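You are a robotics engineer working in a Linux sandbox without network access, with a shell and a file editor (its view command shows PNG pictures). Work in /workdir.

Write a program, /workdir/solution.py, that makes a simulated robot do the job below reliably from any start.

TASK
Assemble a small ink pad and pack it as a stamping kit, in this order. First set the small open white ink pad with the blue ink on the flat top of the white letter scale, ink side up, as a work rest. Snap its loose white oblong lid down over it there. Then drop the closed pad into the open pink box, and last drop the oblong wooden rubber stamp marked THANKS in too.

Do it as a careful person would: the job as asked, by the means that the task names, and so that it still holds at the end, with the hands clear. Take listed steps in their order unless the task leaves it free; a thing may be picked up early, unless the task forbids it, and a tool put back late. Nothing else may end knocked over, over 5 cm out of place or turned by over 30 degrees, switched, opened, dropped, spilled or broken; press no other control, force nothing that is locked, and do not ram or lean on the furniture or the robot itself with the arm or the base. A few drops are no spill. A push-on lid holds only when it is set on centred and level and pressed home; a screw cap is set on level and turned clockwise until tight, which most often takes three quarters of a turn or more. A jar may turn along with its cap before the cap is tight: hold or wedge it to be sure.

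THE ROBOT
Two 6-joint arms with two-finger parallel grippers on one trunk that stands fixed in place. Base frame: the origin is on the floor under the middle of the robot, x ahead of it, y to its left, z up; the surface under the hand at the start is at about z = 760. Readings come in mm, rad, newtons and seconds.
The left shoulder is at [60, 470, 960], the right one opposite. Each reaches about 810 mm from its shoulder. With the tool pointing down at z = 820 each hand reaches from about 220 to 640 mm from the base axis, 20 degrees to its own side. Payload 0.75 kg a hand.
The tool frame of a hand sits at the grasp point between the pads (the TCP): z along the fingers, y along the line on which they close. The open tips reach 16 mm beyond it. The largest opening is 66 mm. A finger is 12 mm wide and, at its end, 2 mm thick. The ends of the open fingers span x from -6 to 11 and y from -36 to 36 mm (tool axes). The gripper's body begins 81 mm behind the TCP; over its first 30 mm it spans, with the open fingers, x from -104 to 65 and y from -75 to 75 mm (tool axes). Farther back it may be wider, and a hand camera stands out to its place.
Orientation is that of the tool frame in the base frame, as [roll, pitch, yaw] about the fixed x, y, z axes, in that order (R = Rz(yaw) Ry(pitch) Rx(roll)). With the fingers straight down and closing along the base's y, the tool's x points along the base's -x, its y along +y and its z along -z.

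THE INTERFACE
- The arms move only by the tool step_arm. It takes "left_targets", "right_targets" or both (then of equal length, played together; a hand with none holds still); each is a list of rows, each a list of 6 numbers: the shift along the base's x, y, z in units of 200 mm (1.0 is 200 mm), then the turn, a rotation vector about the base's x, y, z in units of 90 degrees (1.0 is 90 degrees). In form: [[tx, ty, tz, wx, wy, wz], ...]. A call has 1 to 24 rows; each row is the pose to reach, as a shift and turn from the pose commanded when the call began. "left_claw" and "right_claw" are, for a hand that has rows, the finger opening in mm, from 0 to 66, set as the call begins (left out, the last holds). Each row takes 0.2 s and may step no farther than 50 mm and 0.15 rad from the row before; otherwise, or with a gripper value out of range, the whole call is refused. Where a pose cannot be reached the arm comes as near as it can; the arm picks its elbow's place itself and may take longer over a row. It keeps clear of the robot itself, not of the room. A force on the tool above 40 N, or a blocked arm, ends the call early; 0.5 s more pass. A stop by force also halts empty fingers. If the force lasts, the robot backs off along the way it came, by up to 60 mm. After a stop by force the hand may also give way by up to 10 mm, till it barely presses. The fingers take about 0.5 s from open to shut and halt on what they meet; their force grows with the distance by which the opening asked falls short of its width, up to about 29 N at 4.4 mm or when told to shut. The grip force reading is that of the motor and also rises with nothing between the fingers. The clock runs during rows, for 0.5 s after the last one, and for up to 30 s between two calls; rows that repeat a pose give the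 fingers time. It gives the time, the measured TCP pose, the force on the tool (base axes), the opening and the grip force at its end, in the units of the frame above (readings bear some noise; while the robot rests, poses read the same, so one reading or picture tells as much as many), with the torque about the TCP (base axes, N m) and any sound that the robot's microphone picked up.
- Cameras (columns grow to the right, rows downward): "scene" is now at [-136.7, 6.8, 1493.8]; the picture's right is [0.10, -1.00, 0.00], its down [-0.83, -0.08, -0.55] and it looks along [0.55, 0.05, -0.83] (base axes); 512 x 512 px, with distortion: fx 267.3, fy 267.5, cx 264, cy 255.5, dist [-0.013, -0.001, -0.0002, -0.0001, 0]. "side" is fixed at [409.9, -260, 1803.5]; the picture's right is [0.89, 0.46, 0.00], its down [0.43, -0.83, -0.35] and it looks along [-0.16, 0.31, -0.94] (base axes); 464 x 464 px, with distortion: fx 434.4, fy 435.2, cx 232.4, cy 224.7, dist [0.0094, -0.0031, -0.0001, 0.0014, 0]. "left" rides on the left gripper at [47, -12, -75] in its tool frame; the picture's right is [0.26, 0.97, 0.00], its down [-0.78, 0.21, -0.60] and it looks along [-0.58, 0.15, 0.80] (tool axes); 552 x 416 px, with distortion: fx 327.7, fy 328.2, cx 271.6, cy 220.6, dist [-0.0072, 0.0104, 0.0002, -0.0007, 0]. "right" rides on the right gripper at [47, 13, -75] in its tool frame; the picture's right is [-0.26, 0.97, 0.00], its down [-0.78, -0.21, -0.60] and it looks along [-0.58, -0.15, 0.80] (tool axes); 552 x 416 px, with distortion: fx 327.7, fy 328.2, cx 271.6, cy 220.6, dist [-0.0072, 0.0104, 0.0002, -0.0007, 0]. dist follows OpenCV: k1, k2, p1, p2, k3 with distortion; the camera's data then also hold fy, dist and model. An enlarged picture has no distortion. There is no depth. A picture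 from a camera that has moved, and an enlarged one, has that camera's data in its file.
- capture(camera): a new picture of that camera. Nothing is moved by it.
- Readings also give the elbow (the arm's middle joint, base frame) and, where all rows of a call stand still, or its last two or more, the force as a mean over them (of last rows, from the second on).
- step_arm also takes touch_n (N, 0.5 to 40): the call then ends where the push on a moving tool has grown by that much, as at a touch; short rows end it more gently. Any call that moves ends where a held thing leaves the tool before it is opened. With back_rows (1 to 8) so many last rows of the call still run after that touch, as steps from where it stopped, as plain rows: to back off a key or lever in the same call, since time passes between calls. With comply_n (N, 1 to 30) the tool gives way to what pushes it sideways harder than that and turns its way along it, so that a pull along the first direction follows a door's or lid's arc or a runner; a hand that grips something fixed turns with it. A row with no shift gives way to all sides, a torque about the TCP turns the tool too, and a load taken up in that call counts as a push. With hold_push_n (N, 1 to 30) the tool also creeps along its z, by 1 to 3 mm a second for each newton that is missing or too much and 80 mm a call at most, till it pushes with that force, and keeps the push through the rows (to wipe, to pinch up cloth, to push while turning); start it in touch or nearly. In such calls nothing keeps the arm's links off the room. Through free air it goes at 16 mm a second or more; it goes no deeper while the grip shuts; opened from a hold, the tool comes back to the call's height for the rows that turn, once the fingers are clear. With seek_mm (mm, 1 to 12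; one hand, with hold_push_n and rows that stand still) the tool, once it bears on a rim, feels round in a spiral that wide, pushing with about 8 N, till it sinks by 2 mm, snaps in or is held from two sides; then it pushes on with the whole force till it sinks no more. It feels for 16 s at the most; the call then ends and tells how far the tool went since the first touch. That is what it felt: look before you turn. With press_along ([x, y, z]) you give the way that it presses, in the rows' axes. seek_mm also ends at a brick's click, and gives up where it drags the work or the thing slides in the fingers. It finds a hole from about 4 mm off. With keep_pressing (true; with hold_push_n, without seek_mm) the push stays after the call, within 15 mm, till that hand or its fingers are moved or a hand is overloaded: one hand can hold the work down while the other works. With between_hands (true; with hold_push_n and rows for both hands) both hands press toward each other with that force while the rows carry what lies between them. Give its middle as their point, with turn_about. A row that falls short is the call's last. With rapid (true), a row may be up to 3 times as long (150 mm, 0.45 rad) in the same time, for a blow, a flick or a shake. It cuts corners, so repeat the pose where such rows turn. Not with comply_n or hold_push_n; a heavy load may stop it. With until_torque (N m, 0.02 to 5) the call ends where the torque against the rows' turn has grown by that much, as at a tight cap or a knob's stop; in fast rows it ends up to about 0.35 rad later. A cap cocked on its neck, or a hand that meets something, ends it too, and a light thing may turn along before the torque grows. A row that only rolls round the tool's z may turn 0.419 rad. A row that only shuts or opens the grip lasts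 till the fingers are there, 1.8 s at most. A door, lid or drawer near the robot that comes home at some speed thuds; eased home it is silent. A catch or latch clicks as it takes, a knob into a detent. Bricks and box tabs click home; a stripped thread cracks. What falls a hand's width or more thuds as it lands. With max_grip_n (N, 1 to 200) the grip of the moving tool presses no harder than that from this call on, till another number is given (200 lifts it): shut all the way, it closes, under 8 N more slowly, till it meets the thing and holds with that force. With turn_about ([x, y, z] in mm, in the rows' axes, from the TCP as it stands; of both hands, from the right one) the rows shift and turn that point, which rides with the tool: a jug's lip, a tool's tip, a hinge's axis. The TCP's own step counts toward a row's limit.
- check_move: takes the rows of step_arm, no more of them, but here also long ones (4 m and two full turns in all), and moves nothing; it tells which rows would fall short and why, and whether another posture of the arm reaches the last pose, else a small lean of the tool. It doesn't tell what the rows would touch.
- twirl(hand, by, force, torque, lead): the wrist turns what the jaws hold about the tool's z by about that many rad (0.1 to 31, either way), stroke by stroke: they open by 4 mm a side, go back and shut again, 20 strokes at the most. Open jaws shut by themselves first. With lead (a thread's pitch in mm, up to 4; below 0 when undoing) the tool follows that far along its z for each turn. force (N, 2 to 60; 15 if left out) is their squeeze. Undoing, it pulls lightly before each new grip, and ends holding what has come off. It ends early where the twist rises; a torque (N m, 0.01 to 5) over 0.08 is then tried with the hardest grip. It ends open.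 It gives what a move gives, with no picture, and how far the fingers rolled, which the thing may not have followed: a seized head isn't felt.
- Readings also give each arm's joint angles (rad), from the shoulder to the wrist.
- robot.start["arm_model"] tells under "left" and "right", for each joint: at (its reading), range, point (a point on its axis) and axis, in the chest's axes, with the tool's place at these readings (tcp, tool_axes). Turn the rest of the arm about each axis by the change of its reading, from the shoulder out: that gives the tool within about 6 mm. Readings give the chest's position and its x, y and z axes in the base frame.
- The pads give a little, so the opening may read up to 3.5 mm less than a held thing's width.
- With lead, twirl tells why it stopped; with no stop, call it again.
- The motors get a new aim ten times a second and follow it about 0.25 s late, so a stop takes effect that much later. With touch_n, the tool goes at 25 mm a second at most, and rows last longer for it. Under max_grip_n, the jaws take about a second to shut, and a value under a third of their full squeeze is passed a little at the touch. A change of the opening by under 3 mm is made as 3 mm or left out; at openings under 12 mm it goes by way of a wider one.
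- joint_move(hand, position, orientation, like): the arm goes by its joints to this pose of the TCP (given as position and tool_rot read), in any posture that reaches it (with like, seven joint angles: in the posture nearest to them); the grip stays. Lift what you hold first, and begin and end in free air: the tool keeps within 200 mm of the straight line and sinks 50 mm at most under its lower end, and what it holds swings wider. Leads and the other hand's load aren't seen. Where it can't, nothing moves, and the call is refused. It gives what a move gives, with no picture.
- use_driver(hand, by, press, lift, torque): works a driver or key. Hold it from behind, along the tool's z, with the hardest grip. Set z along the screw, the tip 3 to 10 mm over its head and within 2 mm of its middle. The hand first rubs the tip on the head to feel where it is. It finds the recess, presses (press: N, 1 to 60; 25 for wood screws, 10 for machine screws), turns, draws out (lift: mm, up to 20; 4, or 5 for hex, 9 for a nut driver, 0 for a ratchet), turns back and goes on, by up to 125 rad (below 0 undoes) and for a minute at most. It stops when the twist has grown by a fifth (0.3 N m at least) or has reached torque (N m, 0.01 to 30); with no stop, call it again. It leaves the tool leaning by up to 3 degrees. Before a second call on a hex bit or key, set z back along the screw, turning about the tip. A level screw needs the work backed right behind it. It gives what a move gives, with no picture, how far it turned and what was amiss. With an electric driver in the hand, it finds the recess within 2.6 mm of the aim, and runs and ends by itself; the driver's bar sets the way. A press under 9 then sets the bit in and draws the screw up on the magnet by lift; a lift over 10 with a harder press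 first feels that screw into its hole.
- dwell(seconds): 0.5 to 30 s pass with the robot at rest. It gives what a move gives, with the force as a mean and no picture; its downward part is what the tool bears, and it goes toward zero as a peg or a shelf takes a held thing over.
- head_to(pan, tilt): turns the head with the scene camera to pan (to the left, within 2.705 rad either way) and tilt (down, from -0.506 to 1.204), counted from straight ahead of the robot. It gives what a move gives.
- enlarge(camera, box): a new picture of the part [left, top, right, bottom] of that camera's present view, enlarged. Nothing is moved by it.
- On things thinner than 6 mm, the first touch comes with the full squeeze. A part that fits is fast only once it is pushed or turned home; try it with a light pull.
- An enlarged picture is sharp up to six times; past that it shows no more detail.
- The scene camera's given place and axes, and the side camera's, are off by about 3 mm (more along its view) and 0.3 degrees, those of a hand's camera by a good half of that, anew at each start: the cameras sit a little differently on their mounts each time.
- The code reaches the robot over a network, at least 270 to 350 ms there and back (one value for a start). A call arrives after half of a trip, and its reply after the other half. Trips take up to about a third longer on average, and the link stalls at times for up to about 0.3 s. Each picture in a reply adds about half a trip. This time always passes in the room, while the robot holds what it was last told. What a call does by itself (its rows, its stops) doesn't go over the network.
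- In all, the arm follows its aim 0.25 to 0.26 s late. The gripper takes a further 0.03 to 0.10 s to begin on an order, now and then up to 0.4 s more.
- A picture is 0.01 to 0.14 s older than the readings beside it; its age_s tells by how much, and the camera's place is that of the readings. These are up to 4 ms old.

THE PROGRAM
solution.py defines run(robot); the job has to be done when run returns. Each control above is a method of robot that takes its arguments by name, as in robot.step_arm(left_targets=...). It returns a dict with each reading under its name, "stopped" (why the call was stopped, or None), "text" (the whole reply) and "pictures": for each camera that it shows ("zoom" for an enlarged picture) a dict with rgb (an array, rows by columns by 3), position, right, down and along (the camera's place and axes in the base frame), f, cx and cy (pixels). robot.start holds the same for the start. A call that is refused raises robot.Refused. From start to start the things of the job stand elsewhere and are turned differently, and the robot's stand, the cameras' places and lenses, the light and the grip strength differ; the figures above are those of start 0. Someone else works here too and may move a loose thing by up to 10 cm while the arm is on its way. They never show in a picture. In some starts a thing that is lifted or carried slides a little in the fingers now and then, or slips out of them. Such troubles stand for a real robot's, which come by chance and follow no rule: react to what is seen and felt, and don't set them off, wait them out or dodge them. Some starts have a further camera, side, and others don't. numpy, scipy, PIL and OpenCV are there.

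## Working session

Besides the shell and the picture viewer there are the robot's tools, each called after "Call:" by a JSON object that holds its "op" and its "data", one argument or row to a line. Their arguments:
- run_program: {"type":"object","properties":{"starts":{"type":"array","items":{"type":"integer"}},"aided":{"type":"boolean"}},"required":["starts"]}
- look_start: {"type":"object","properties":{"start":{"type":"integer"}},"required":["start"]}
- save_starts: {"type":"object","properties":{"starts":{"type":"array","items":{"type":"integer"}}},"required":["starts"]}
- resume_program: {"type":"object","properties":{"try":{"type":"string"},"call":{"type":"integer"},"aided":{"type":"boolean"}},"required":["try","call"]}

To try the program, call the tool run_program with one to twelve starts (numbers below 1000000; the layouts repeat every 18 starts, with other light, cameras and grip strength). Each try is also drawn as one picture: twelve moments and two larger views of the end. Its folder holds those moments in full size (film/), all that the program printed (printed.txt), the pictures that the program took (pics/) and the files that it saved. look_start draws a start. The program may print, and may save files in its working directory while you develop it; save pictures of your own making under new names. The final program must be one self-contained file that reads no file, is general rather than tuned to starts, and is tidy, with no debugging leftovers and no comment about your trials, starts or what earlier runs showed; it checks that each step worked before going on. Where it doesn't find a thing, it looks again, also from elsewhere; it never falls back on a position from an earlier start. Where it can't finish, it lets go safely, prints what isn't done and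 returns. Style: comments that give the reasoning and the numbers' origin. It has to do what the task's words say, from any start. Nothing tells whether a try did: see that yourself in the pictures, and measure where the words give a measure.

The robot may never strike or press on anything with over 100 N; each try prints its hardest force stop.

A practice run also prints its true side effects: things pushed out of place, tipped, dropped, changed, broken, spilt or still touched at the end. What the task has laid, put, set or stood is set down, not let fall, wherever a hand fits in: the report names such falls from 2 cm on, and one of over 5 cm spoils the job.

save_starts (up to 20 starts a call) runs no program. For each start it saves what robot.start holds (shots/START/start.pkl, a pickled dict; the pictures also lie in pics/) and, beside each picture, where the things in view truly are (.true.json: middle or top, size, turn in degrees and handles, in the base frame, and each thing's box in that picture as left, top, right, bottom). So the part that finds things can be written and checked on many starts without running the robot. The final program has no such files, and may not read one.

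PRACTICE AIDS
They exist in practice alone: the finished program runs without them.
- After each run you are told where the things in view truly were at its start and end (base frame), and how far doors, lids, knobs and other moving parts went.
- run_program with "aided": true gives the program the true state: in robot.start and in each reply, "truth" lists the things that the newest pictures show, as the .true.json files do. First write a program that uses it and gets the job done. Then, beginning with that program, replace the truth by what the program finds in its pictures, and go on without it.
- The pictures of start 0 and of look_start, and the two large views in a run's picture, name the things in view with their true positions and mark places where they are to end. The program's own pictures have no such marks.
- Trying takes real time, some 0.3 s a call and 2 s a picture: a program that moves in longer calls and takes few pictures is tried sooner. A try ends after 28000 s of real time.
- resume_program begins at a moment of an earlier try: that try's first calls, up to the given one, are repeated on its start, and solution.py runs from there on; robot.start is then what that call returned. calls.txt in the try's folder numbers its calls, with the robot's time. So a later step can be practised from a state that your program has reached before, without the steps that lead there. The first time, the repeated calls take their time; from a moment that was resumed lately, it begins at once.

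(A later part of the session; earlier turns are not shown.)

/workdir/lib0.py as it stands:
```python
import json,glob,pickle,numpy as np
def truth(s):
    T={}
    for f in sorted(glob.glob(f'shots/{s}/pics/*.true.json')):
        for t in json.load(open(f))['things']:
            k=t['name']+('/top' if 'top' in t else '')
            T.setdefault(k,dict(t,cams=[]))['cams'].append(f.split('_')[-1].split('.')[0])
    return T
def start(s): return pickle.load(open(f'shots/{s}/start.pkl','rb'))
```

View /workdir/pics/scenes0.png

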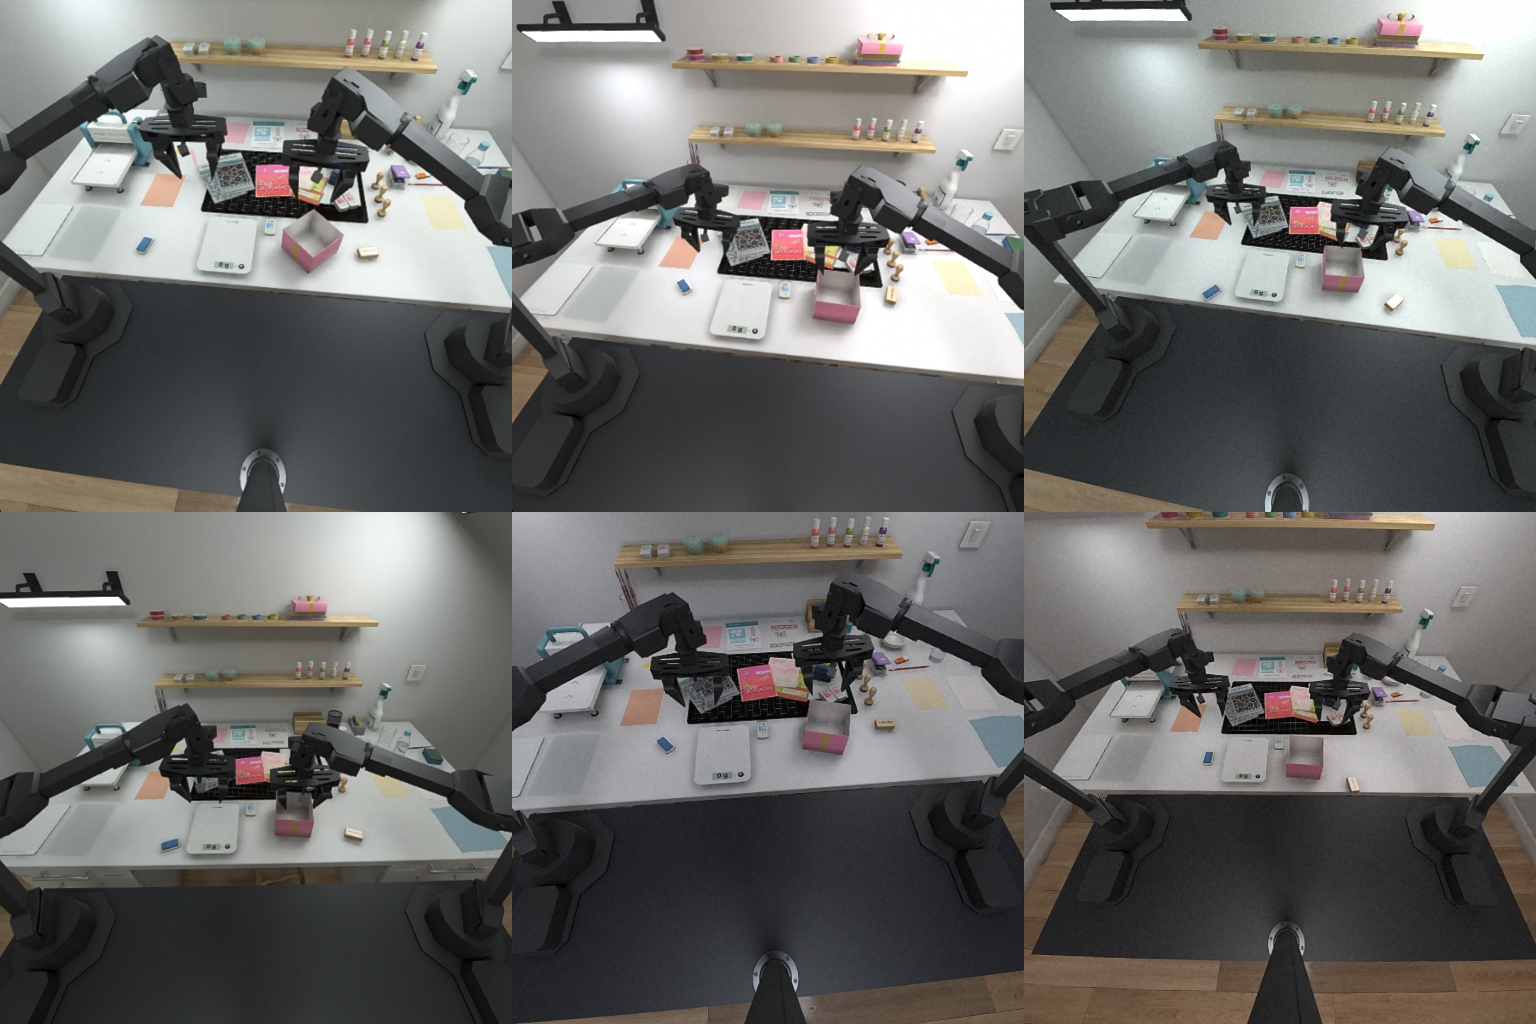

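View /workdir/pics/scenes1.png

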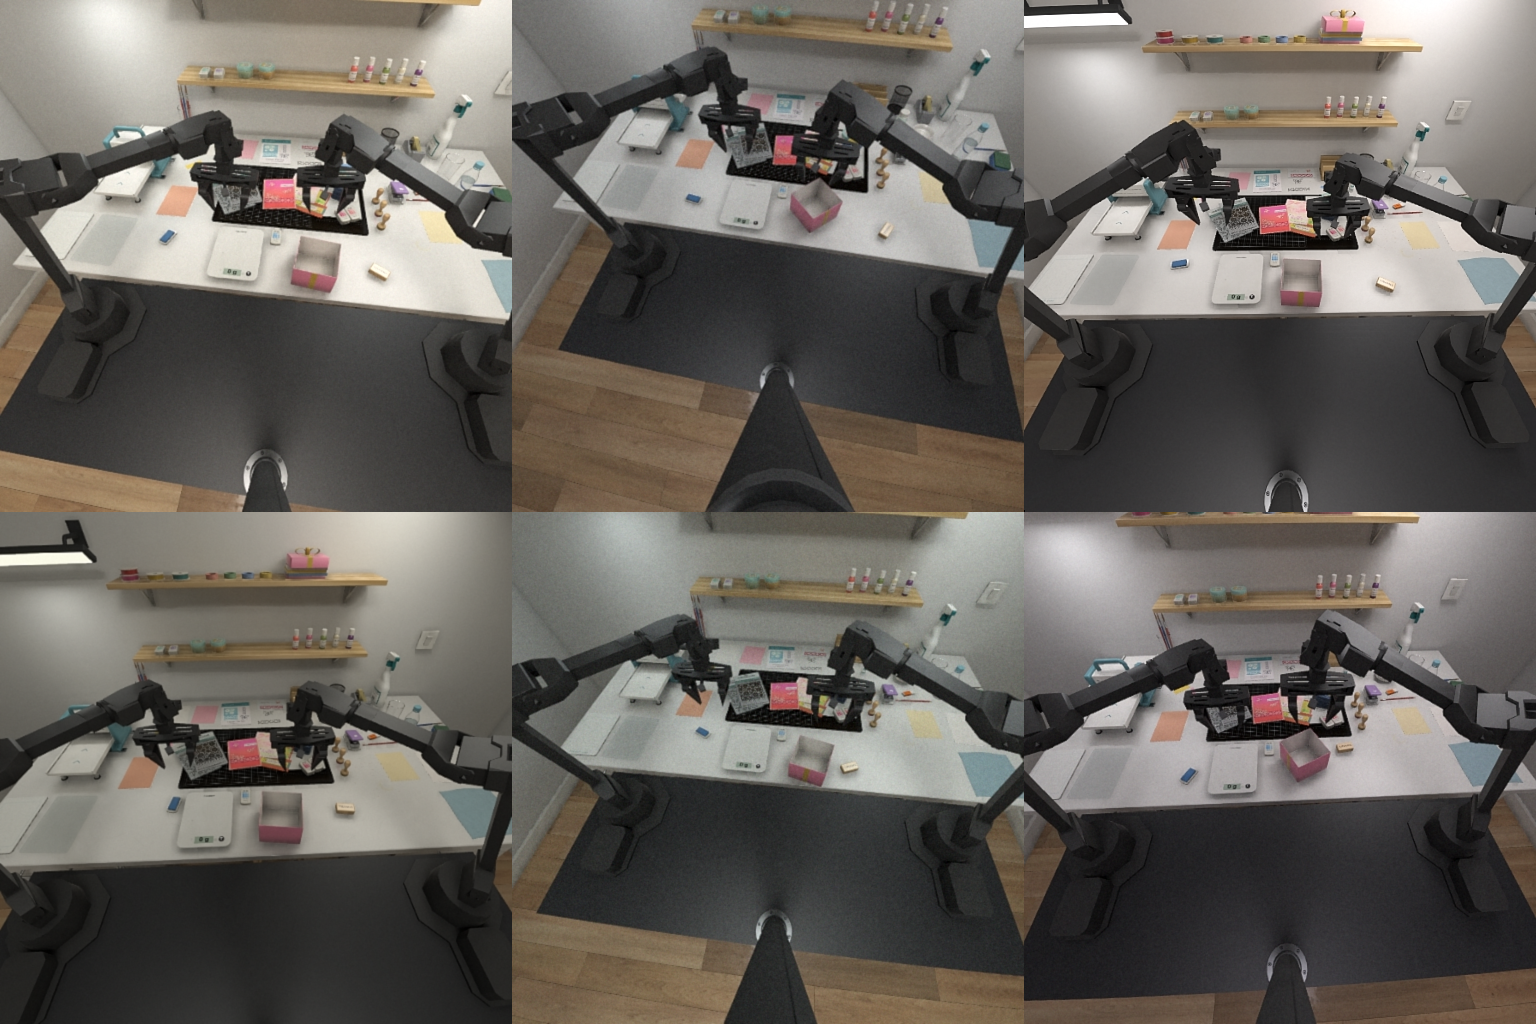

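View /workdir/pics/scenes2.png

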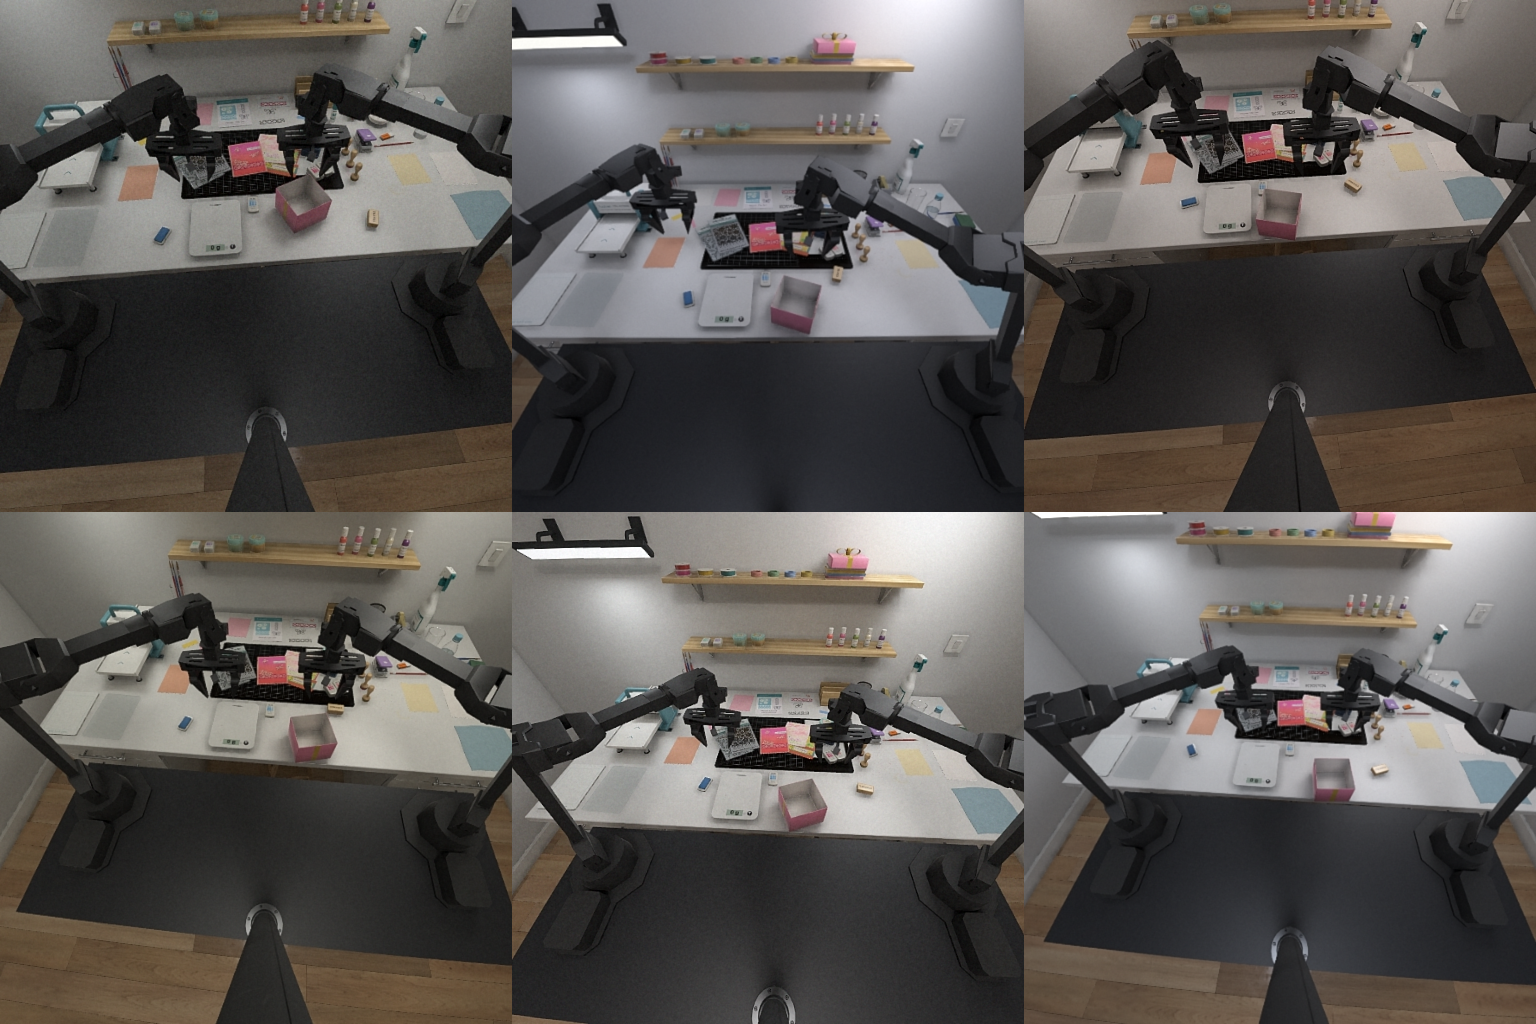

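```bash
cd /workdir
python3 -c "
from lib0 import *
for s in range(18):
    S=start(s)
    for h in ('left','right'):
        p=S['pictures'][h]
        from scipy.spatial.transform import Rotation as Ro
        R=Ro.from_euler('xyz',S[h+'_tool_rot']).as_matrix()
        print(s,h,np.round(R.T@(p['position']-np.array(S[h+'_position'])),1),np.round(R.T@p['along'],3),np.round(R.T@p['right'],3),p['f'],p['cx'],p['cy'],p['rgb'].shape) if s<5 else None
    p=S['pictures']['scene'];print(s,p['f'],p['fy'],p['cx'],p['cy'],p['dist'],S['chest position'])
"
cat > solution.py <<'E'
import numpy as np, pickle, time
from scipy.spatial.transform import Rotation as Ro
def run(robot):
    S=robot.start
    print(S.keys()); print(S.get('truth'))
    T={t['name']:t for t in S['truth'] if 'centre' in t}
    for n in ['blue dye ink pad','blue dye pad lid','wooden stamp','gift box','letter scale']:
        l,t,r,b=T[n]['box']; cx,cy=(l+r)/2,(t+b)/2; w=43
        o=robot.enlarge(camera='scene',box=[int(cx-w),int(cy-w),int(cx+w),int(cy+w)])
        print(n,{k:(v if k!='rgb' else v.shape) for k,v in o['pictures']['zoom'].items()})
        print(o['text'])
    cmd={h:(np.array(S[h+'_position']),Ro.from_euler('xyz',S[h+'_tool_rot'])) for h in('left','right')}
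    def move(h,p,R,**kw):
        p0,R0=cmd[h]; d=np.array(p)-p0; w=(R*R0.inv()).as_rotvec()
        n=int(max(np.linalg.norm(d)/30,np.linalg.norm(w)/0.12))+1
        rows=[list(d*(i/n)/200)+list(w*(i/n)/(np.pi/2)) for i in range(1,n+1)]
        rows=rows+[rows[-1]]*2
        o=robot.step_arm(**{h+'_targets':rows},**kw); cmd[h]=(np.array(p,float),R)
        print('CMD',h,p,R.as_euler('xyz').round(3),list(o['pictures'])); print(o['text']); return o
    D=Ro.from_euler('xyz',[np.pi,0,np.pi])
    pad=T['blue dye ink pad']['centre']
    move('left',[pad[0],pad[1],900],D)
    robot.capture(camera='left')
    move('left',[pad[0],pad[1],820],Ro.from_euler('z',-11,degrees=True)*D)
    robot.capture(camera='left')
    robot.enlarge(camera='left',box=[170,60,390,280])
    robot.capture(camera='scene')
    robot.capture(camera='side')
    move('left',[pad[0],pad[1],920],D)
    move('left',[450,50,920],D)
    robot.capture(camera='left')
    robot.capture(camera='right')
    print(robot.check_move(left_targets=[[0.05,-0.05,-0.7,0,0,0],[0.3,-0.05,-0.7,0,0,0]])['text'])
E
```

```text
0 left [ 46.8 -13.1 -75.2] [-0.578  0.153  0.802] [0.256 0.967 0.001] 327.7 271.6 220.6 (416, 552, 3)
0 right [ 47.8  13.1 -75.2] [-0.576 -0.152  0.803] [-0.256  0.967 -0.   ] 327.7 271.6 220.6 (416, 552, 3)
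0 267.3 267.5 264.0 255.5 [-0.013  -0.001  -0.0002 -0.0001  0.    ] [-0.0, -0.0, 960.1]
1 left [ 48.  -12.3 -75.3] [-0.576  0.152  0.803] [ 0.255  0.967 -0.   ] 327.7 271.6 220.6 (416, 552, 3)
1 right [ 46.3  12.4 -75.2] [-0.575 -0.153  0.804] [-0.256  0.967  0.   ] 327.7 271.6 220.6 (416, 552, 3)
1 267.7 267.9 264.0 255.5 [-0.013  -0.001  -0.0002 -0.0001  0.    ] [0.2, 0.0, 960.1]
2 left [ 48.  -12.6 -75.1] [-0.578  0.152  0.802] [0.255 0.967 0.   ] 327.7 271.6 220.6 (416, 552, 3)
2 right [ 45.7  12.4 -75.3] [-0.577 -0.153  0.802] [-0.256  0.967 -0.   ] 327.7 271.6 220.6 (416, 552, 3)
2 238.2 238.4 264.0 255.5 [-0.013  -0.001  -0.0002 -0.0001  0.    ] [-0.0, -0.0, 959.9]
3 left [ 46.4 -12.5 -75.5] [-0.576  0.153  0.803] [0.257 0.966 0.   ] 327.7 271.6 220.6 (416, 552, 3)
3 right [ 48.3  12.6 -75. ] [-0.577 -0.152  0.803] [-0.256  0.967 -0.001] 327.7 271.6 220.6 (416, 552, 3)
3 241.0 241.1 264.0 255.5 [-0.013  -0.001  -0.0002 -0.0001  0.    ] [-0.1, 0.1, 959.8]
4 left [ 46.4 -12.9 -75.3] [-0.576  0.154  0.803] [ 0.257  0.966 -0.   ] 327.7 271.6 220.6 (416, 552, 3)
4 right [ 48.   12.6 -74.9] [-0.577 -0.152  0.802] [-0.256  0.967 -0.   ] 327.7 271.6 220.6 (416, 552, 3)
4 274.1 274.3 264.0 255.5 [-0.013  -0.001  -0.0002 -0.0001  0.    ] [-0.2, -0.1, 960.1]
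5 217.2 217.4 264.0 255.5 [-0.013  -0.001  -0.0002 -0.0001  0.    ] [-0.2, 0.2, 960.0]
6 252.0 252.1 264.0 255.5 [-0.013  -0.001  -0.0002 -0.0001  0.    ] [-0.0, -0.0, 960.1]
7 223.1 223.2 264.0 255.5 [-0.013  -0.001  -0.0002 -0.0001  0.    ] [-0.0, -0.1, 959.9]
8 239.3 239.5 264.0 255.5 [-0.013  -0.001  -0.0002 -0.0001  0.    ] [0.2, -0.2, 960.0]
9 254.3 254.4 264.0 255.5 [-0.013  -0.001  -0.0002 -0.0001  0.    ] [0.1, -0.1, 960.0]
10 219.9 220.0 264.0 255.5 [-0.013  -0.001  -0.0002 -0.0001  0.    ] [0.0, 0.1, 960.0]
11 235.1 235.3 264.0 255.5 [-0.013  -0.001  -0.0002 -0.0001  0.    ] [0.1, -0.0, 959.9]
12 258.1 258.2 264.0 255.5 [-0.013  -0.001  -0.0002 -0.0001  0.    ] [0.0, -0.0, 960.1]
13 250.3 250.5 264.0 255.5 [-0.013  -0.001  -0.0002 -0.0001  0.    ] [0.1, -0.0, 959.8]
14 237.7 237.9 264.0 255.5 [-0.013  -0.001  -0.0002 -0.0001  0.    ] [-0.0, 0.1, 960.0]
15 233.0 233.1 264.0 255.5 [-0.013  -0.001  -0.0002 -0.0001  0.    ] [-0.1, 0.1, 960.0]
16 227.1 227.2 264.0 255.5 [-0.013  -0.001  -0.0002 -0.0001  0.    ] [0.1, 0.1, 960.0]
17 213.3 213.4 264.0 255.5 [-0.013  -0.001  -0.0002 -0.0001  0.    ] [-0.0, 0.0, 960.0]
```

Call:
{"op": "run_program", "data": {
  "starts": [0],
  "aided": true
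}}

```text
start 0: the program crashed; ended at 0 s after 0 calls; force stops 0; side effects: none; picture: runs/002_start0/film.png
truly, at the start (base frame, mm): blue dye ink pad middle [345.0, 450.0, 767.0], turned -101.0 degrees; letter scale pan top [388.0, 170.0, 778.0], turned -90.0 degrees; gift box top [378.0, -95.0, 764.0], turned -136.0 degrees; wooden stamp middle [376.0, -282.0, 772.0], turned 102.0 degrees; gift box middle [378.0, -95.0, 808.0], turned -136.0 degrees; letter scale tare button middle [284.0, 115.0, 779.0], slid to -0.0 (shut 0.0, open 2.0); letter scale middle [370.0, 170.0, 769.0], turned -90.0 degrees; blue dye pad lid middle [460.0, 40.0, 766.0], turned -90.0 degrees
truly, at the end (base frame, mm): blue dye ink pad middle [345.0, 450.0, 767.0], turned -101.0 degrees; letter scale pan top [388.0, 170.0, 778.0], turned -90.0 degrees; gift box top [378.0, -95.0, 764.0], turned -136.0 degrees; wooden stamp middle [376.0, -282.0, 772.0], turned 102.0 degrees; gift box middle [378.0, -95.0, 808.0], turned -136.0 degrees; letter scale tare button middle [284.0, 115.0, 779.0], slid to -0.0 (shut 0.0, open 2.0); letter scale middle [370.0, 170.0, 769.0], turned -90.0 degrees; blue dye pad lid middle [460.0, 40.0, 766.0], turned -90.0 degrees
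truly, parts that move: letter scale tare button slides from 0 (shut) to 2 (open) mm: -0 at the start, -0 to -0 on the way, -0 at the end
dict_keys(['stopped', 'text', 'time', 'left_position', 'left_tool_rot', 'left_wrist_force', 'left_wrist_torque', 'left_gripper_width', 'left_finger_force', 'left_joint angles', 'left_elbow', 'right_position', 'right_tool_rot', 'right_wrist_force', 'right_wrist_torque', 'right_gripper_width', 'right_finger_force', 'right_joint angles', 'right_elbow', 'chest position', 'chest axes', 'head pan, tilt', 'truth', 'pictures', 'arm_model'])
[{'name': 'blue dye ink pad', 'centre': [345.0, 450.0, 767.0], 'size': [39.0, 67.0, 13.0], 'yaw': -101.0, 'tilt': 0, 'foot_top_z': [760.0, 773.0]}, {'name': 'letter scale pan', 'top': [388.0, 170.0, 778.0], 'size': [146.0, 140.0], 'yaw': -90.0}, {'name': 'gift box', 'top': [378.0, -95.0, 764.0], 'size': [124.0, 124.0], 'yaw': -136.0}, {'name': 'wooden stamp', 'centre': [376.0, -282.0, 772.0], 'size': [62.0, 34.0, 25.0], 'yaw': 102.0, 'tilt': 0, 'foot_top_z': [760.0, 785.0]}, {'name': 'gift box', 'centre': [378.0, -95.0, 808.0], 'size': [131.0, 131.0, 97.0], 'yaw': -136.0, 'tilt': 0, 'foot_top_z': [760.0, 857.0]}, {'name': 'letter scale tare button', 'centre': [284.0, 115.0, 779.0], 'handles': [[284.0, 115.0, 781.0]], 'moves': 'slides', 'axis': [0.0, 0.0, -1.0], 'now': -0.0, 'shut_open': [0.0, 2.0]}, {'name': 'letter scale', 'centre': [370.0, 170.0, 769.0], 'size': [170.0, 220.0, 18.0], 'yaw': -90.0, 'tilt': 0, 'foot_top_z': [760.0, 778.0]}, {'name': 'blue dye pad lid', 'centre': [460.0, 40.0, 766.0], 'size': [39.0, 68.0, 12.0], 'yaw': -90.0, 'tilt': 0, 'foot_top_z': [760.0, 772.0]}]
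Traceback (most recent call last):
  File "solution.py", line 8, in run
    l,t,r,b=T[n]['box']; cx,cy=(l+r)/2,(t+b)/2; w=43
            ~~~~^^^^^^^
KeyError: 'box'
```

```bash
cd /workdir; python3 - <<'E'
s=open('solution.py').read()
s=s.replace("l,t,r,b=T[n]['box']; cx,cy=(l+r)/2,(t+b)/2; w=43","c=S['pictures']['scene']; d=np.array(T[n]['centre'])-c['position']; cx=c['cx']+c['f']*(d@c['right'])/(d@c['along']); cy=c['cy']+c['f']*(d@c['down'])/(d@c['along']); w=43")
s=s.replace("print(S.keys()); print(S.get('truth'))","").replace("        print(o['text'])\n","")
s=s.replace("print(o['text']); return o","print({k:v for k,v in o.items() if k.startswith('left') or k in('time','stopped')}); return o")
open('solution.py','w').write(s)
E
```

```text
(no output)
```

Call:
{"op": "run_program", "data": {
  "starts": [0],
  "aided": true
}}

```text
start 0: the program ran to its end; ended at 20 s after 17 calls; force stops 0; side effects: none; picture: runs/003_start0/film.png
truly, at the start (base frame, mm): blue dye ink pad middle [345.0, 450.0, 767.0], turned -101.0 degrees; letter scale pan top [388.0, 170.0, 778.0], turned -90.0 degrees; gift box top [378.0, -95.0, 764.0], turned -136.0 degrees; wooden stamp middle [376.0, -282.0, 772.0], turned 102.0 degrees; gift box middle [378.0, -95.0, 808.0], turned -136.0 degrees; letter scale tare button middle [284.0, 115.0, 779.0], slid to -0.0 (shut 0.0, open 2.0); letter scale middle [370.0, 170.0, 769.0], turned -90.0 degrees; blue dye pad lid middle [460.0, 40.0, 766.0], turned -90.0 degrees
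truly, at the end (base frame, mm): blue dye ink pad middle [345.0, 450.0, 767.0], turned -101.0 degrees; letter scale pan top [388.0, 170.0, 778.0], turned -90.0 degrees; gift box top [378.0, -95.0, 764.0], turned -136.0 degrees; wooden stamp middle [376.0, -282.0, 772.0], turned 102.0 degrees; blue dye pad lid middle [460.0, 40.0, 766.0], turned -90.0 degrees; gift box middle [378.0, -95.0, 808.0], turned -136.0 degrees; letter scale middle [370.0, 170.0, 769.0], turned -90.0 degrees; letter scale tare button middle [284.0, 115.0, 779.0], slid to -0.0 (shut 0.0, open 2.0); orange card flap middle [635.0, -75.0, 768.0], turned to -0.0 degrees (shut 0.0, open 178.0); dragonfly greeting card front middle [696.0, 49.0, 771.0], turned to -0.0 degrees (shut 0.0, open 178.0); dragonfly greeting card middle [696.0, 49.0, 769.0], turned -85.0 degrees; glass craft mat middle [695.0, -3.0, 763.0], turned -90.0 degrees; orange greeting card middle [677.0, -88.0, 767.0], turned -111.0 degrees; leaf folder flap middle [657.0, 239.0, 769.0], turned to -0.0 degrees (shut 0.0, open 178.0); leaf embossing folder middle [657.0, 239.0, 767.0], turned -59.0 degrees; flower folder flap middle [689.0, 204.0, 774.0], turned to -0.0 degrees (shut 0.0, open 178.0)
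truly, parts that move: letter scale tare button slides from 0 (shut) to 2 (open) mm: -0 at the start, -0 to -0 on the way, -0 at the end; peach card blank front turns from 0 (shut) to 178 (open) degrees: 2.4 at the start, 2.4 to 2.4 on the way, 2.4 at the end; top paper chest drawer slides from 0 (shut) to 495 (open) mm: 0 at the start, 0 to 0 on the way, 0 at the end; leaf folder flap turns from 0 (shut) to 178 (open) degrees: -0 at the start, -0 to -0 on the way, -0 at the end; orange card flap turns from 0 (shut) to 178 (open) degrees: -0 at the start, -0 to -0 on the way, -0 at the end; dragonfly greeting card front turns from 0 (shut) to 178 (open) degrees: -0 at the start, -0 to -0 on the way, -0 at the end; flower folder flap turns from 0 (shut) to 178 (open) degrees: -0 at the start, -0 to -0 on the way, -0 at the end
t': array([ 0.0955, -0.9954,  0.    ]), 'down': array([-0.8294, -0.0796, -0.553 ]), 'along': array([ 0.5504,  0.0528, -0.8332]), 'f': 1590.1, 'cx': 464.4, 'cy': 318.4, 'age_s': 0.12, 'rgb': (512, 512, 3)}
CMD left [345.0, 450.0, 900] [3.142 0.    3.142] []
{'stopped': None, 'time': 6.6, 'left_position': [342.3, 450.5, 906.0], 'left_tool_rot': [-3.133, 0.007, -3.14], 'left_wrist_force': [2.2, -0.6, 6.6], 'left_mean force': [1.63, -0.63, 6.36], 'left_wrist_torque': [0.09, 0.49, -0.01], 'left_gripper_width': 66.1, 'left_finger_force': 0.0, 'left_joint angles': [0.063, -0.108, 0.0, 2.236, 0.01, 1.007, 0.059], 'left_elbow': [86.9, 468.0, 1265.0], "left joints allow a turn about the tool's z of": [2.967, -2.967]}
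CMD left [345.0, 450.0, 820] [3.142 0.    2.95 ] []
{'stopped': None, 'time': 9.1, 'left_position': [343.4, 451.0, 827.1], 'left_tool_rot': [-3.129, 0.005, 2.955], 'left_wrist_force': [3.0, -1.0, 6.5], 'left_mean force': [2.49, -0.61, 5.91], 'left_wrist_torque': [0.09, 0.45, -0.04], 'left_gripper_width': 66.1, 'left_finger_force': 0.0, 'left_joint angles': [0.058, 0.091, 0.0, 2.335, 0.021, 0.712, -0.147], 'left_elbow': [147.0, 465.0, 1253.0], "left joints allow a turn about the tool's z of": [2.793, -3.142]}
CMD left [345.0, 450.0, 920] [3.142 0.    3.142] []
{'stopped': None, 'time': 13.8, 'left_position': [339.3, 451.0, 916.6], 'left_tool_rot': [-3.131, -0.016, 3.138], 'left_wrist_force': [0.1, 0.8, -9.0], 'left_mean force': [0.13, 1.05, -8.57], 'left_wrist_torque': [-0.11, -0.45, 0.03], 'left_gripper_width': 66.1, 'left_finger_force': 0.2, 'left_joint angles': [0.061, -0.122, 0.0, 2.211, 0.012, 1.068, 0.051], 'left_elbow': [82.9, 469.2, 1265.0], "left joints allow a turn about the tool's z of": [2.967, -2.967]}
CMD left [450, 50, 920] [3.142 0.    3.142] []
{'stopped': None, 'time': 17.9, 'left_position': [448.5, 52.6, 917.1], 'left_tool_rot': [-3.138, 0.002, 3.14], 'left_wrist_force': [-20.2, 22.2, -4.5], 'left_mean force': [-16.33, 18.1, -3.61], 'left_wrist_torque': [-0.41, -0.24, -0.02], 'left_gripper_width': 66.1, 'left_finger_force': 0.0, 'left_joint angles': [0.82, 0.885, 0.0, 0.642, 0.003, 1.611, 0.819], 'left_elbow': [244.1, 273.1, 1104.0], "left joints allow a turn about the tool's z of": [3.84, -2.094]}
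left hand would fall short: row 2 (row 2: joint 2 at its end (1 is at the shoulder); short by 21.0 mm and 0.0 rad; no clear posture reaches the last pose from here; it does with the tool turned by [-0.524, 0.0, 0.0] rad about the base axes)
```

```bash
cd /workdir; ls runs/003_start0 runs/003_start0/pics runs/003_start0/film; cat runs/003_start0/calls.txt | cut -c1-200; cat > sheet.py <<'E'
import sys
from PIL import Image,ImageDraw
def sheet(files,out,cols=3,scale=1.0):
    ims=[Image.open(f).convert('RGB') for f in files]
    w=int(max(i.width for i in ims)*scale);h=int(max(i.height for i in ims)*scale)
    rows=(len(ims)+cols-1)//cols
    W=Image.new('RGB',(w*cols,h*rows))
    for k,(i,f) in enumerate(zip(ims,files)):
        if scale!=1: i=i.resize((int(i.width*scale),int(i.height*scale)),Image.LANCZOS)
        ImageDraw.Draw(i).text((3,3),'/'.join(f.split('/')[-3::2]),fill=(255,255,0))
        W.paste(i,((k%cols)*w,(k//cols)*h))
    W.save(out)
if __name__=='__main__':
    sheet(sys.argv[4:],sys.argv[1],int(sys.argv[2]),float(sys.argv[3]))
E
python3 sheet.py pics/a.png 3 1 $(ls runs/003_start0/pics/*zoom.png)
```

```text
runs/003_start0:
calls.txt
film
film.png
pics
printed.txt
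solution.py

runs/003_start0/film:
00_0s.png
01_0s.png
02_7s.png
03_7s.png
04_7s.png
05_11s.png
06_11s.png
07_18s.png
08_18s.png
09_18s.png
10_20s.png
11_20s.png

runs/003_start0/pics:
000_left.json
000_left.png
000_right.json
000_right.png
000_scene.json
000_scene.png
000_side.json
000_side.png
001_zoom.json
001_zoom.png
002_zoom.json
002_zoom.png
003_zoom.json
003_zoom.png
004_zoom.json
004_zoom.png
005_zoom.json
005_zoom.png
008_left.json
008_left.png
010_left.json
010_left.png
011_zoom.json
011_zoom.png
012_scene.json
012_scene.png
013_side.json
013_side.png
017_left.json
017_left.png
018_right.json
018_right.png
1 0.3 s enlarge
2 0.9 s enlarge
3 1.5 s enlarge
4 2.0 s enlarge
5 2.6 s enlarge
6 6.6 s step_arm
7 7.0 s capture
8 9.1 s step_arm
9 9.6 s capture
10 10.2 s enlarge
11 10.8 s capture
12 11.5 s capture
13 13.8 s step_arm
14 17.9 s step_arm
15 18.3 s capture
16 18.8 s capture
17 19.4 s check_move
```

View /workdir/pics/a.png

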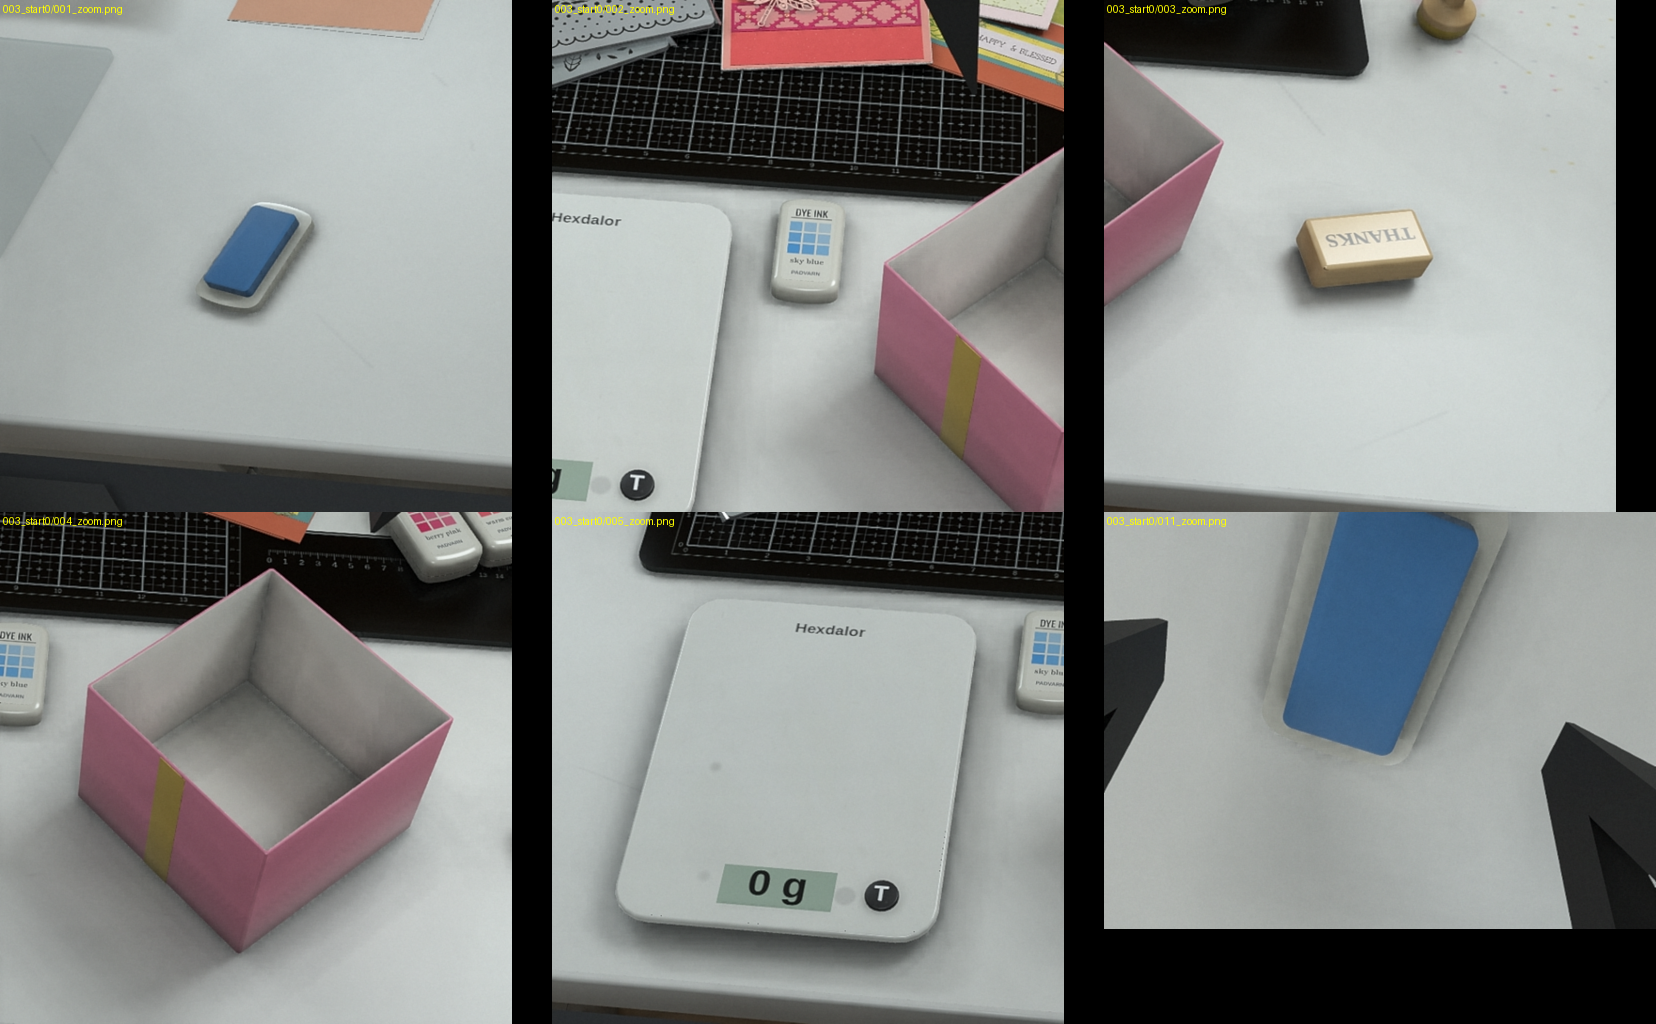

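```bash
cd /workdir; P=runs/003_start0/pics; python3 sheet.py pics/a.png 3 1 $P/008_left.png $P/010_left.png $P/017_left.png $P/018_right.png $P/012_scene.png $P/013_side.png
```

```text
(no output)
```

View /workdir/pics/a.png

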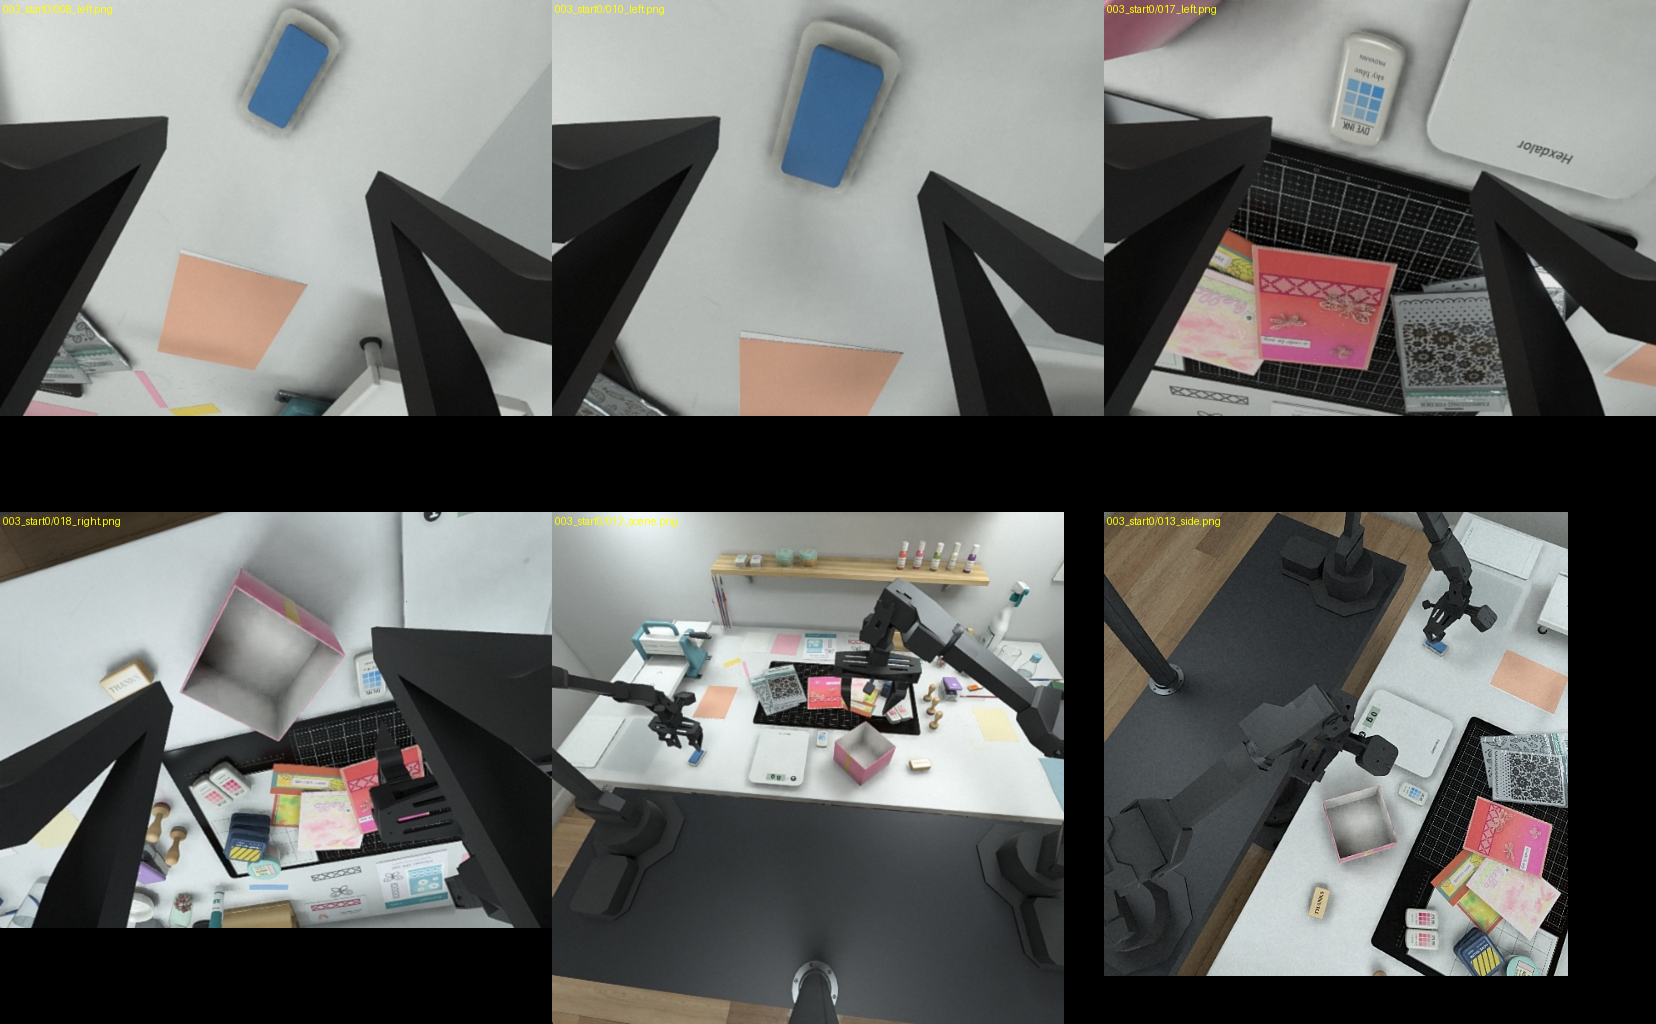

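View /workdir/runs/003_start0/film.png

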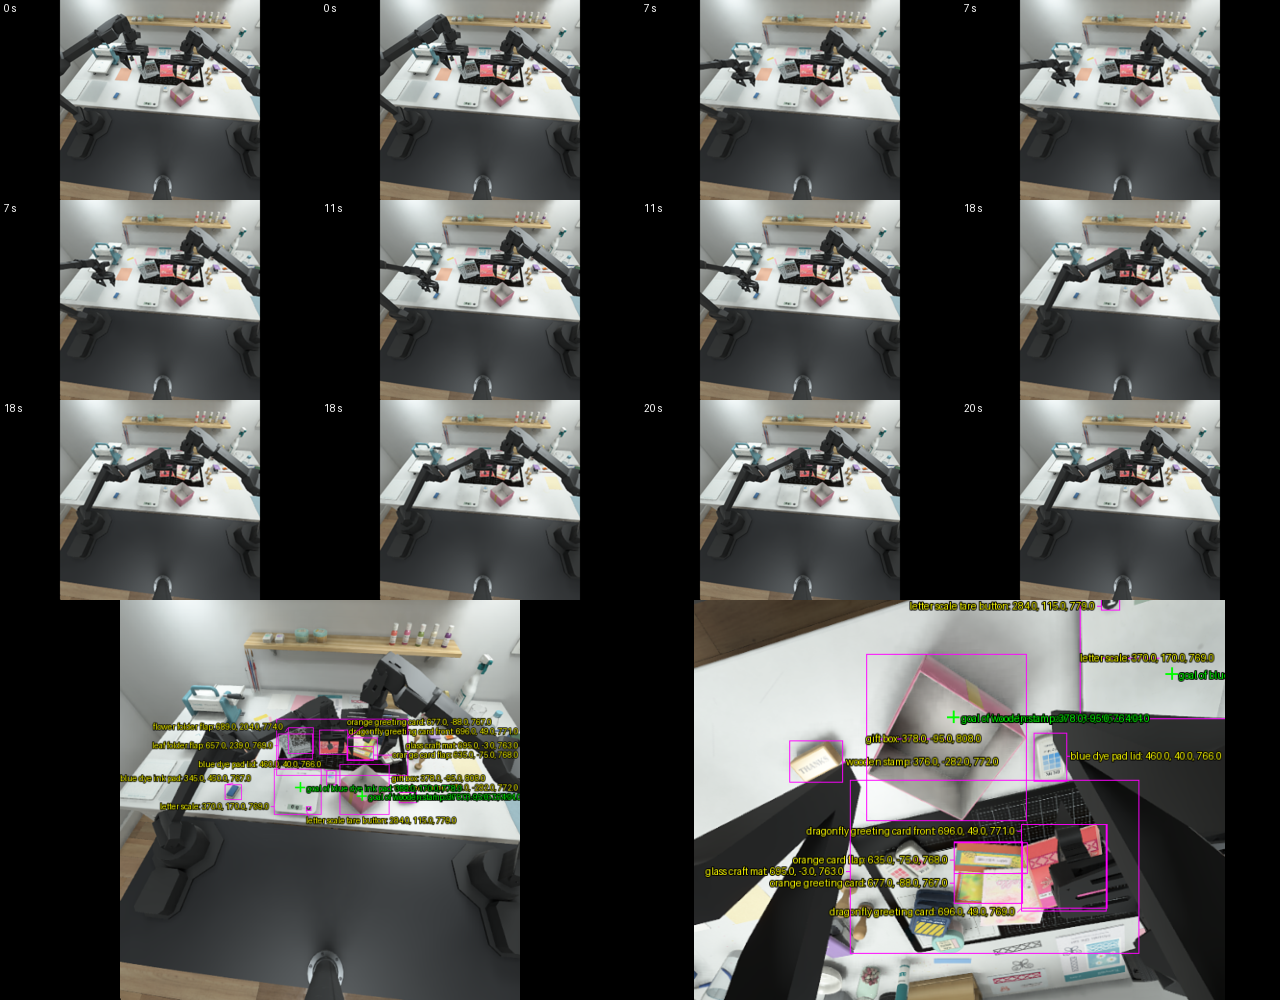

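```bash
cd /workdir; cat > dev.py <<'E'
import numpy as np, pickle, time
from scipy.spatial.transform import Rotation as Ro
D=Ro.from_euler('xyz',[np.pi,0,np.pi])
def ori(yaw=0,pitch=0,roll=0):
    "pitch>0: fingers point towards base +x (before yaw)"
    return Ro.from_euler('z',yaw,degrees=True)*Ro.from_euler('y',-pitch,degrees=True)*Ro.from_euler('x',roll,degrees=True)*D
def proj(c,P):
    d=np.array(P)-c['position']
    return c['cx']+c['f']*(d@c['right'])/(d@c['along']), c['cy']+c['f']*(d@c['down'])/(d@c['along'])
class Dev:
    def __init__(s,robot):
        s.r=robot; S=robot.start; s.S=S; s.log=[]; s.last=S
        s.cmd={h:(np.array(S[h+'_position']),Ro.from_euler('xyz',S[h+'_tool_rot'])) for h in('left','right')}
        s.st={h:S for h in('left','right')}
    def move(s,h,p,R=None,step=30,hold=2,quiet=False,**kw):
        p0,R0=s.cmd[h]; R=R0 if R is None else R
        d=np.array(p)-p0; w=(R*R0.inv()).as_rotvec()
        n=int(max(np.linalg.norm(d)/step,np.linalg.norm(w)/0.13))+1
        if n>22:
            s.move(h,p0+d/2,Ro.from_rotvec(w/2)*R0,step,0,True); return s.move(h,p,R,step,hold,quiet,**kw)
        rows=[list(d*(i/n)/200)+list(w*(i/n)/(np.pi/2)) for i in range(1,n+1)]
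        rows=rows+[rows[-1]]*hold
        o=s.r.step_arm(**{h+'_targets':rows},**kw); s.cmd[h]=(np.array(p,float),R); s.st[h]=o
        if not quiet: print('CMD',h,np.round(p,1),R.as_euler('xyz').round(3),'->',o[h+'_position'],o[h+'_tool_rot'],'F',o[h+'_wrist_force'],'w',o[h+'_gripper_width'],o[h+'_finger_force'],o['stopped'] or '')
        return o
    def snap(s,cam,tag='',box=None):
        o=s.r.capture(camera=cam) if box is None else s.r.enlarge(camera=cam,box=[int(b) for b in box])
        p=o['pictures'][cam if box is None else 'zoom']
        s.log.append(dict(tag=tag,cam=cam,pic=p,truth=o.get('truth'),state={h:{k:v for k,v in s.st[h].items() if k.startswith(h)} for h in s.st},cmd={h:(c[0],c[1].as_matrix()) for h,c in s.cmd.items()}))
        return p
    def zoom(s,cam,P,w,tag='',ref=None):
        u,v=proj(ref or s.S['pictures'][cam],P); return s.snap(cam,tag,[u-w,v-w,u+w,v+w])
    def save(s,name='log.pkl'):
        pickle.dump(dict(log=s.log,start=s.S),open(name,'wb'))
E
cat > solution.py <<'E'
import sys; sys.path.insert(0,'/workdir')
from dev import *
def run(robot):
    d=Dev(robot)
    d.move('right',[300,-330,1050],ori())
    d.move('left',[280,330,1050],ori())
    for P in [(388,170,778),(460,40,770),(640,200,766),(640,-30,766),(560,420,760),(345,450,767),(378,-95,810),(800,100,760),(640,-250,766)]:
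        d.zoom('scene',P,44,'ref')
    for P in [(388,170,778),(460,40,770),(640,200,766),(640,-30,766),(345,450,767)]:
        d.zoom('side',P,50,'ref')
    # gripper shape
    d.move('left',[420,250,900],ori(0,-20))
    d.zoom('scene',(420,250,950),50,'grip'); d.zoom('side',(420,250,950),70,'grip')
    d.move('left',[420,250,900],ori(90,0,0),left_claw=39)
    d.zoom('scene',(420,250,950),50,'grip'); d.zoom('side',(420,250,950),70,'grip')
    d.move('left',[420,250,900],ori(0,0),left_claw=66)
    for p,o in [((388,170,950),(0,0)),((388,170,880),(0,0)),((388,170,830),(0,0)),((388,170,880),(0,0)),((388,170,880),(-45,0)),((388,170,880),(45,0)),((388,170,880),(0,20)),((388,170,880),(0,-15)),((388,170,880),(0,0,15)),((388,170,880),(0,0,-15)),
                ((450,60,920),(0,0)),((460,60,890),(0,15)),((460,170,860),(0,0)),((520,250,880),(0,0)),((450,350,880),(0,0)),((345,450,900),(-30,0)),((300,300,900),(-20,0)),((300,100,930),(0,0)),((360,-50,960),(0,0,-15))]:
        d.move('left',p,ori(*o)); d.snap('left','cal')
    d.save()
E
```

```text
(no output)
```

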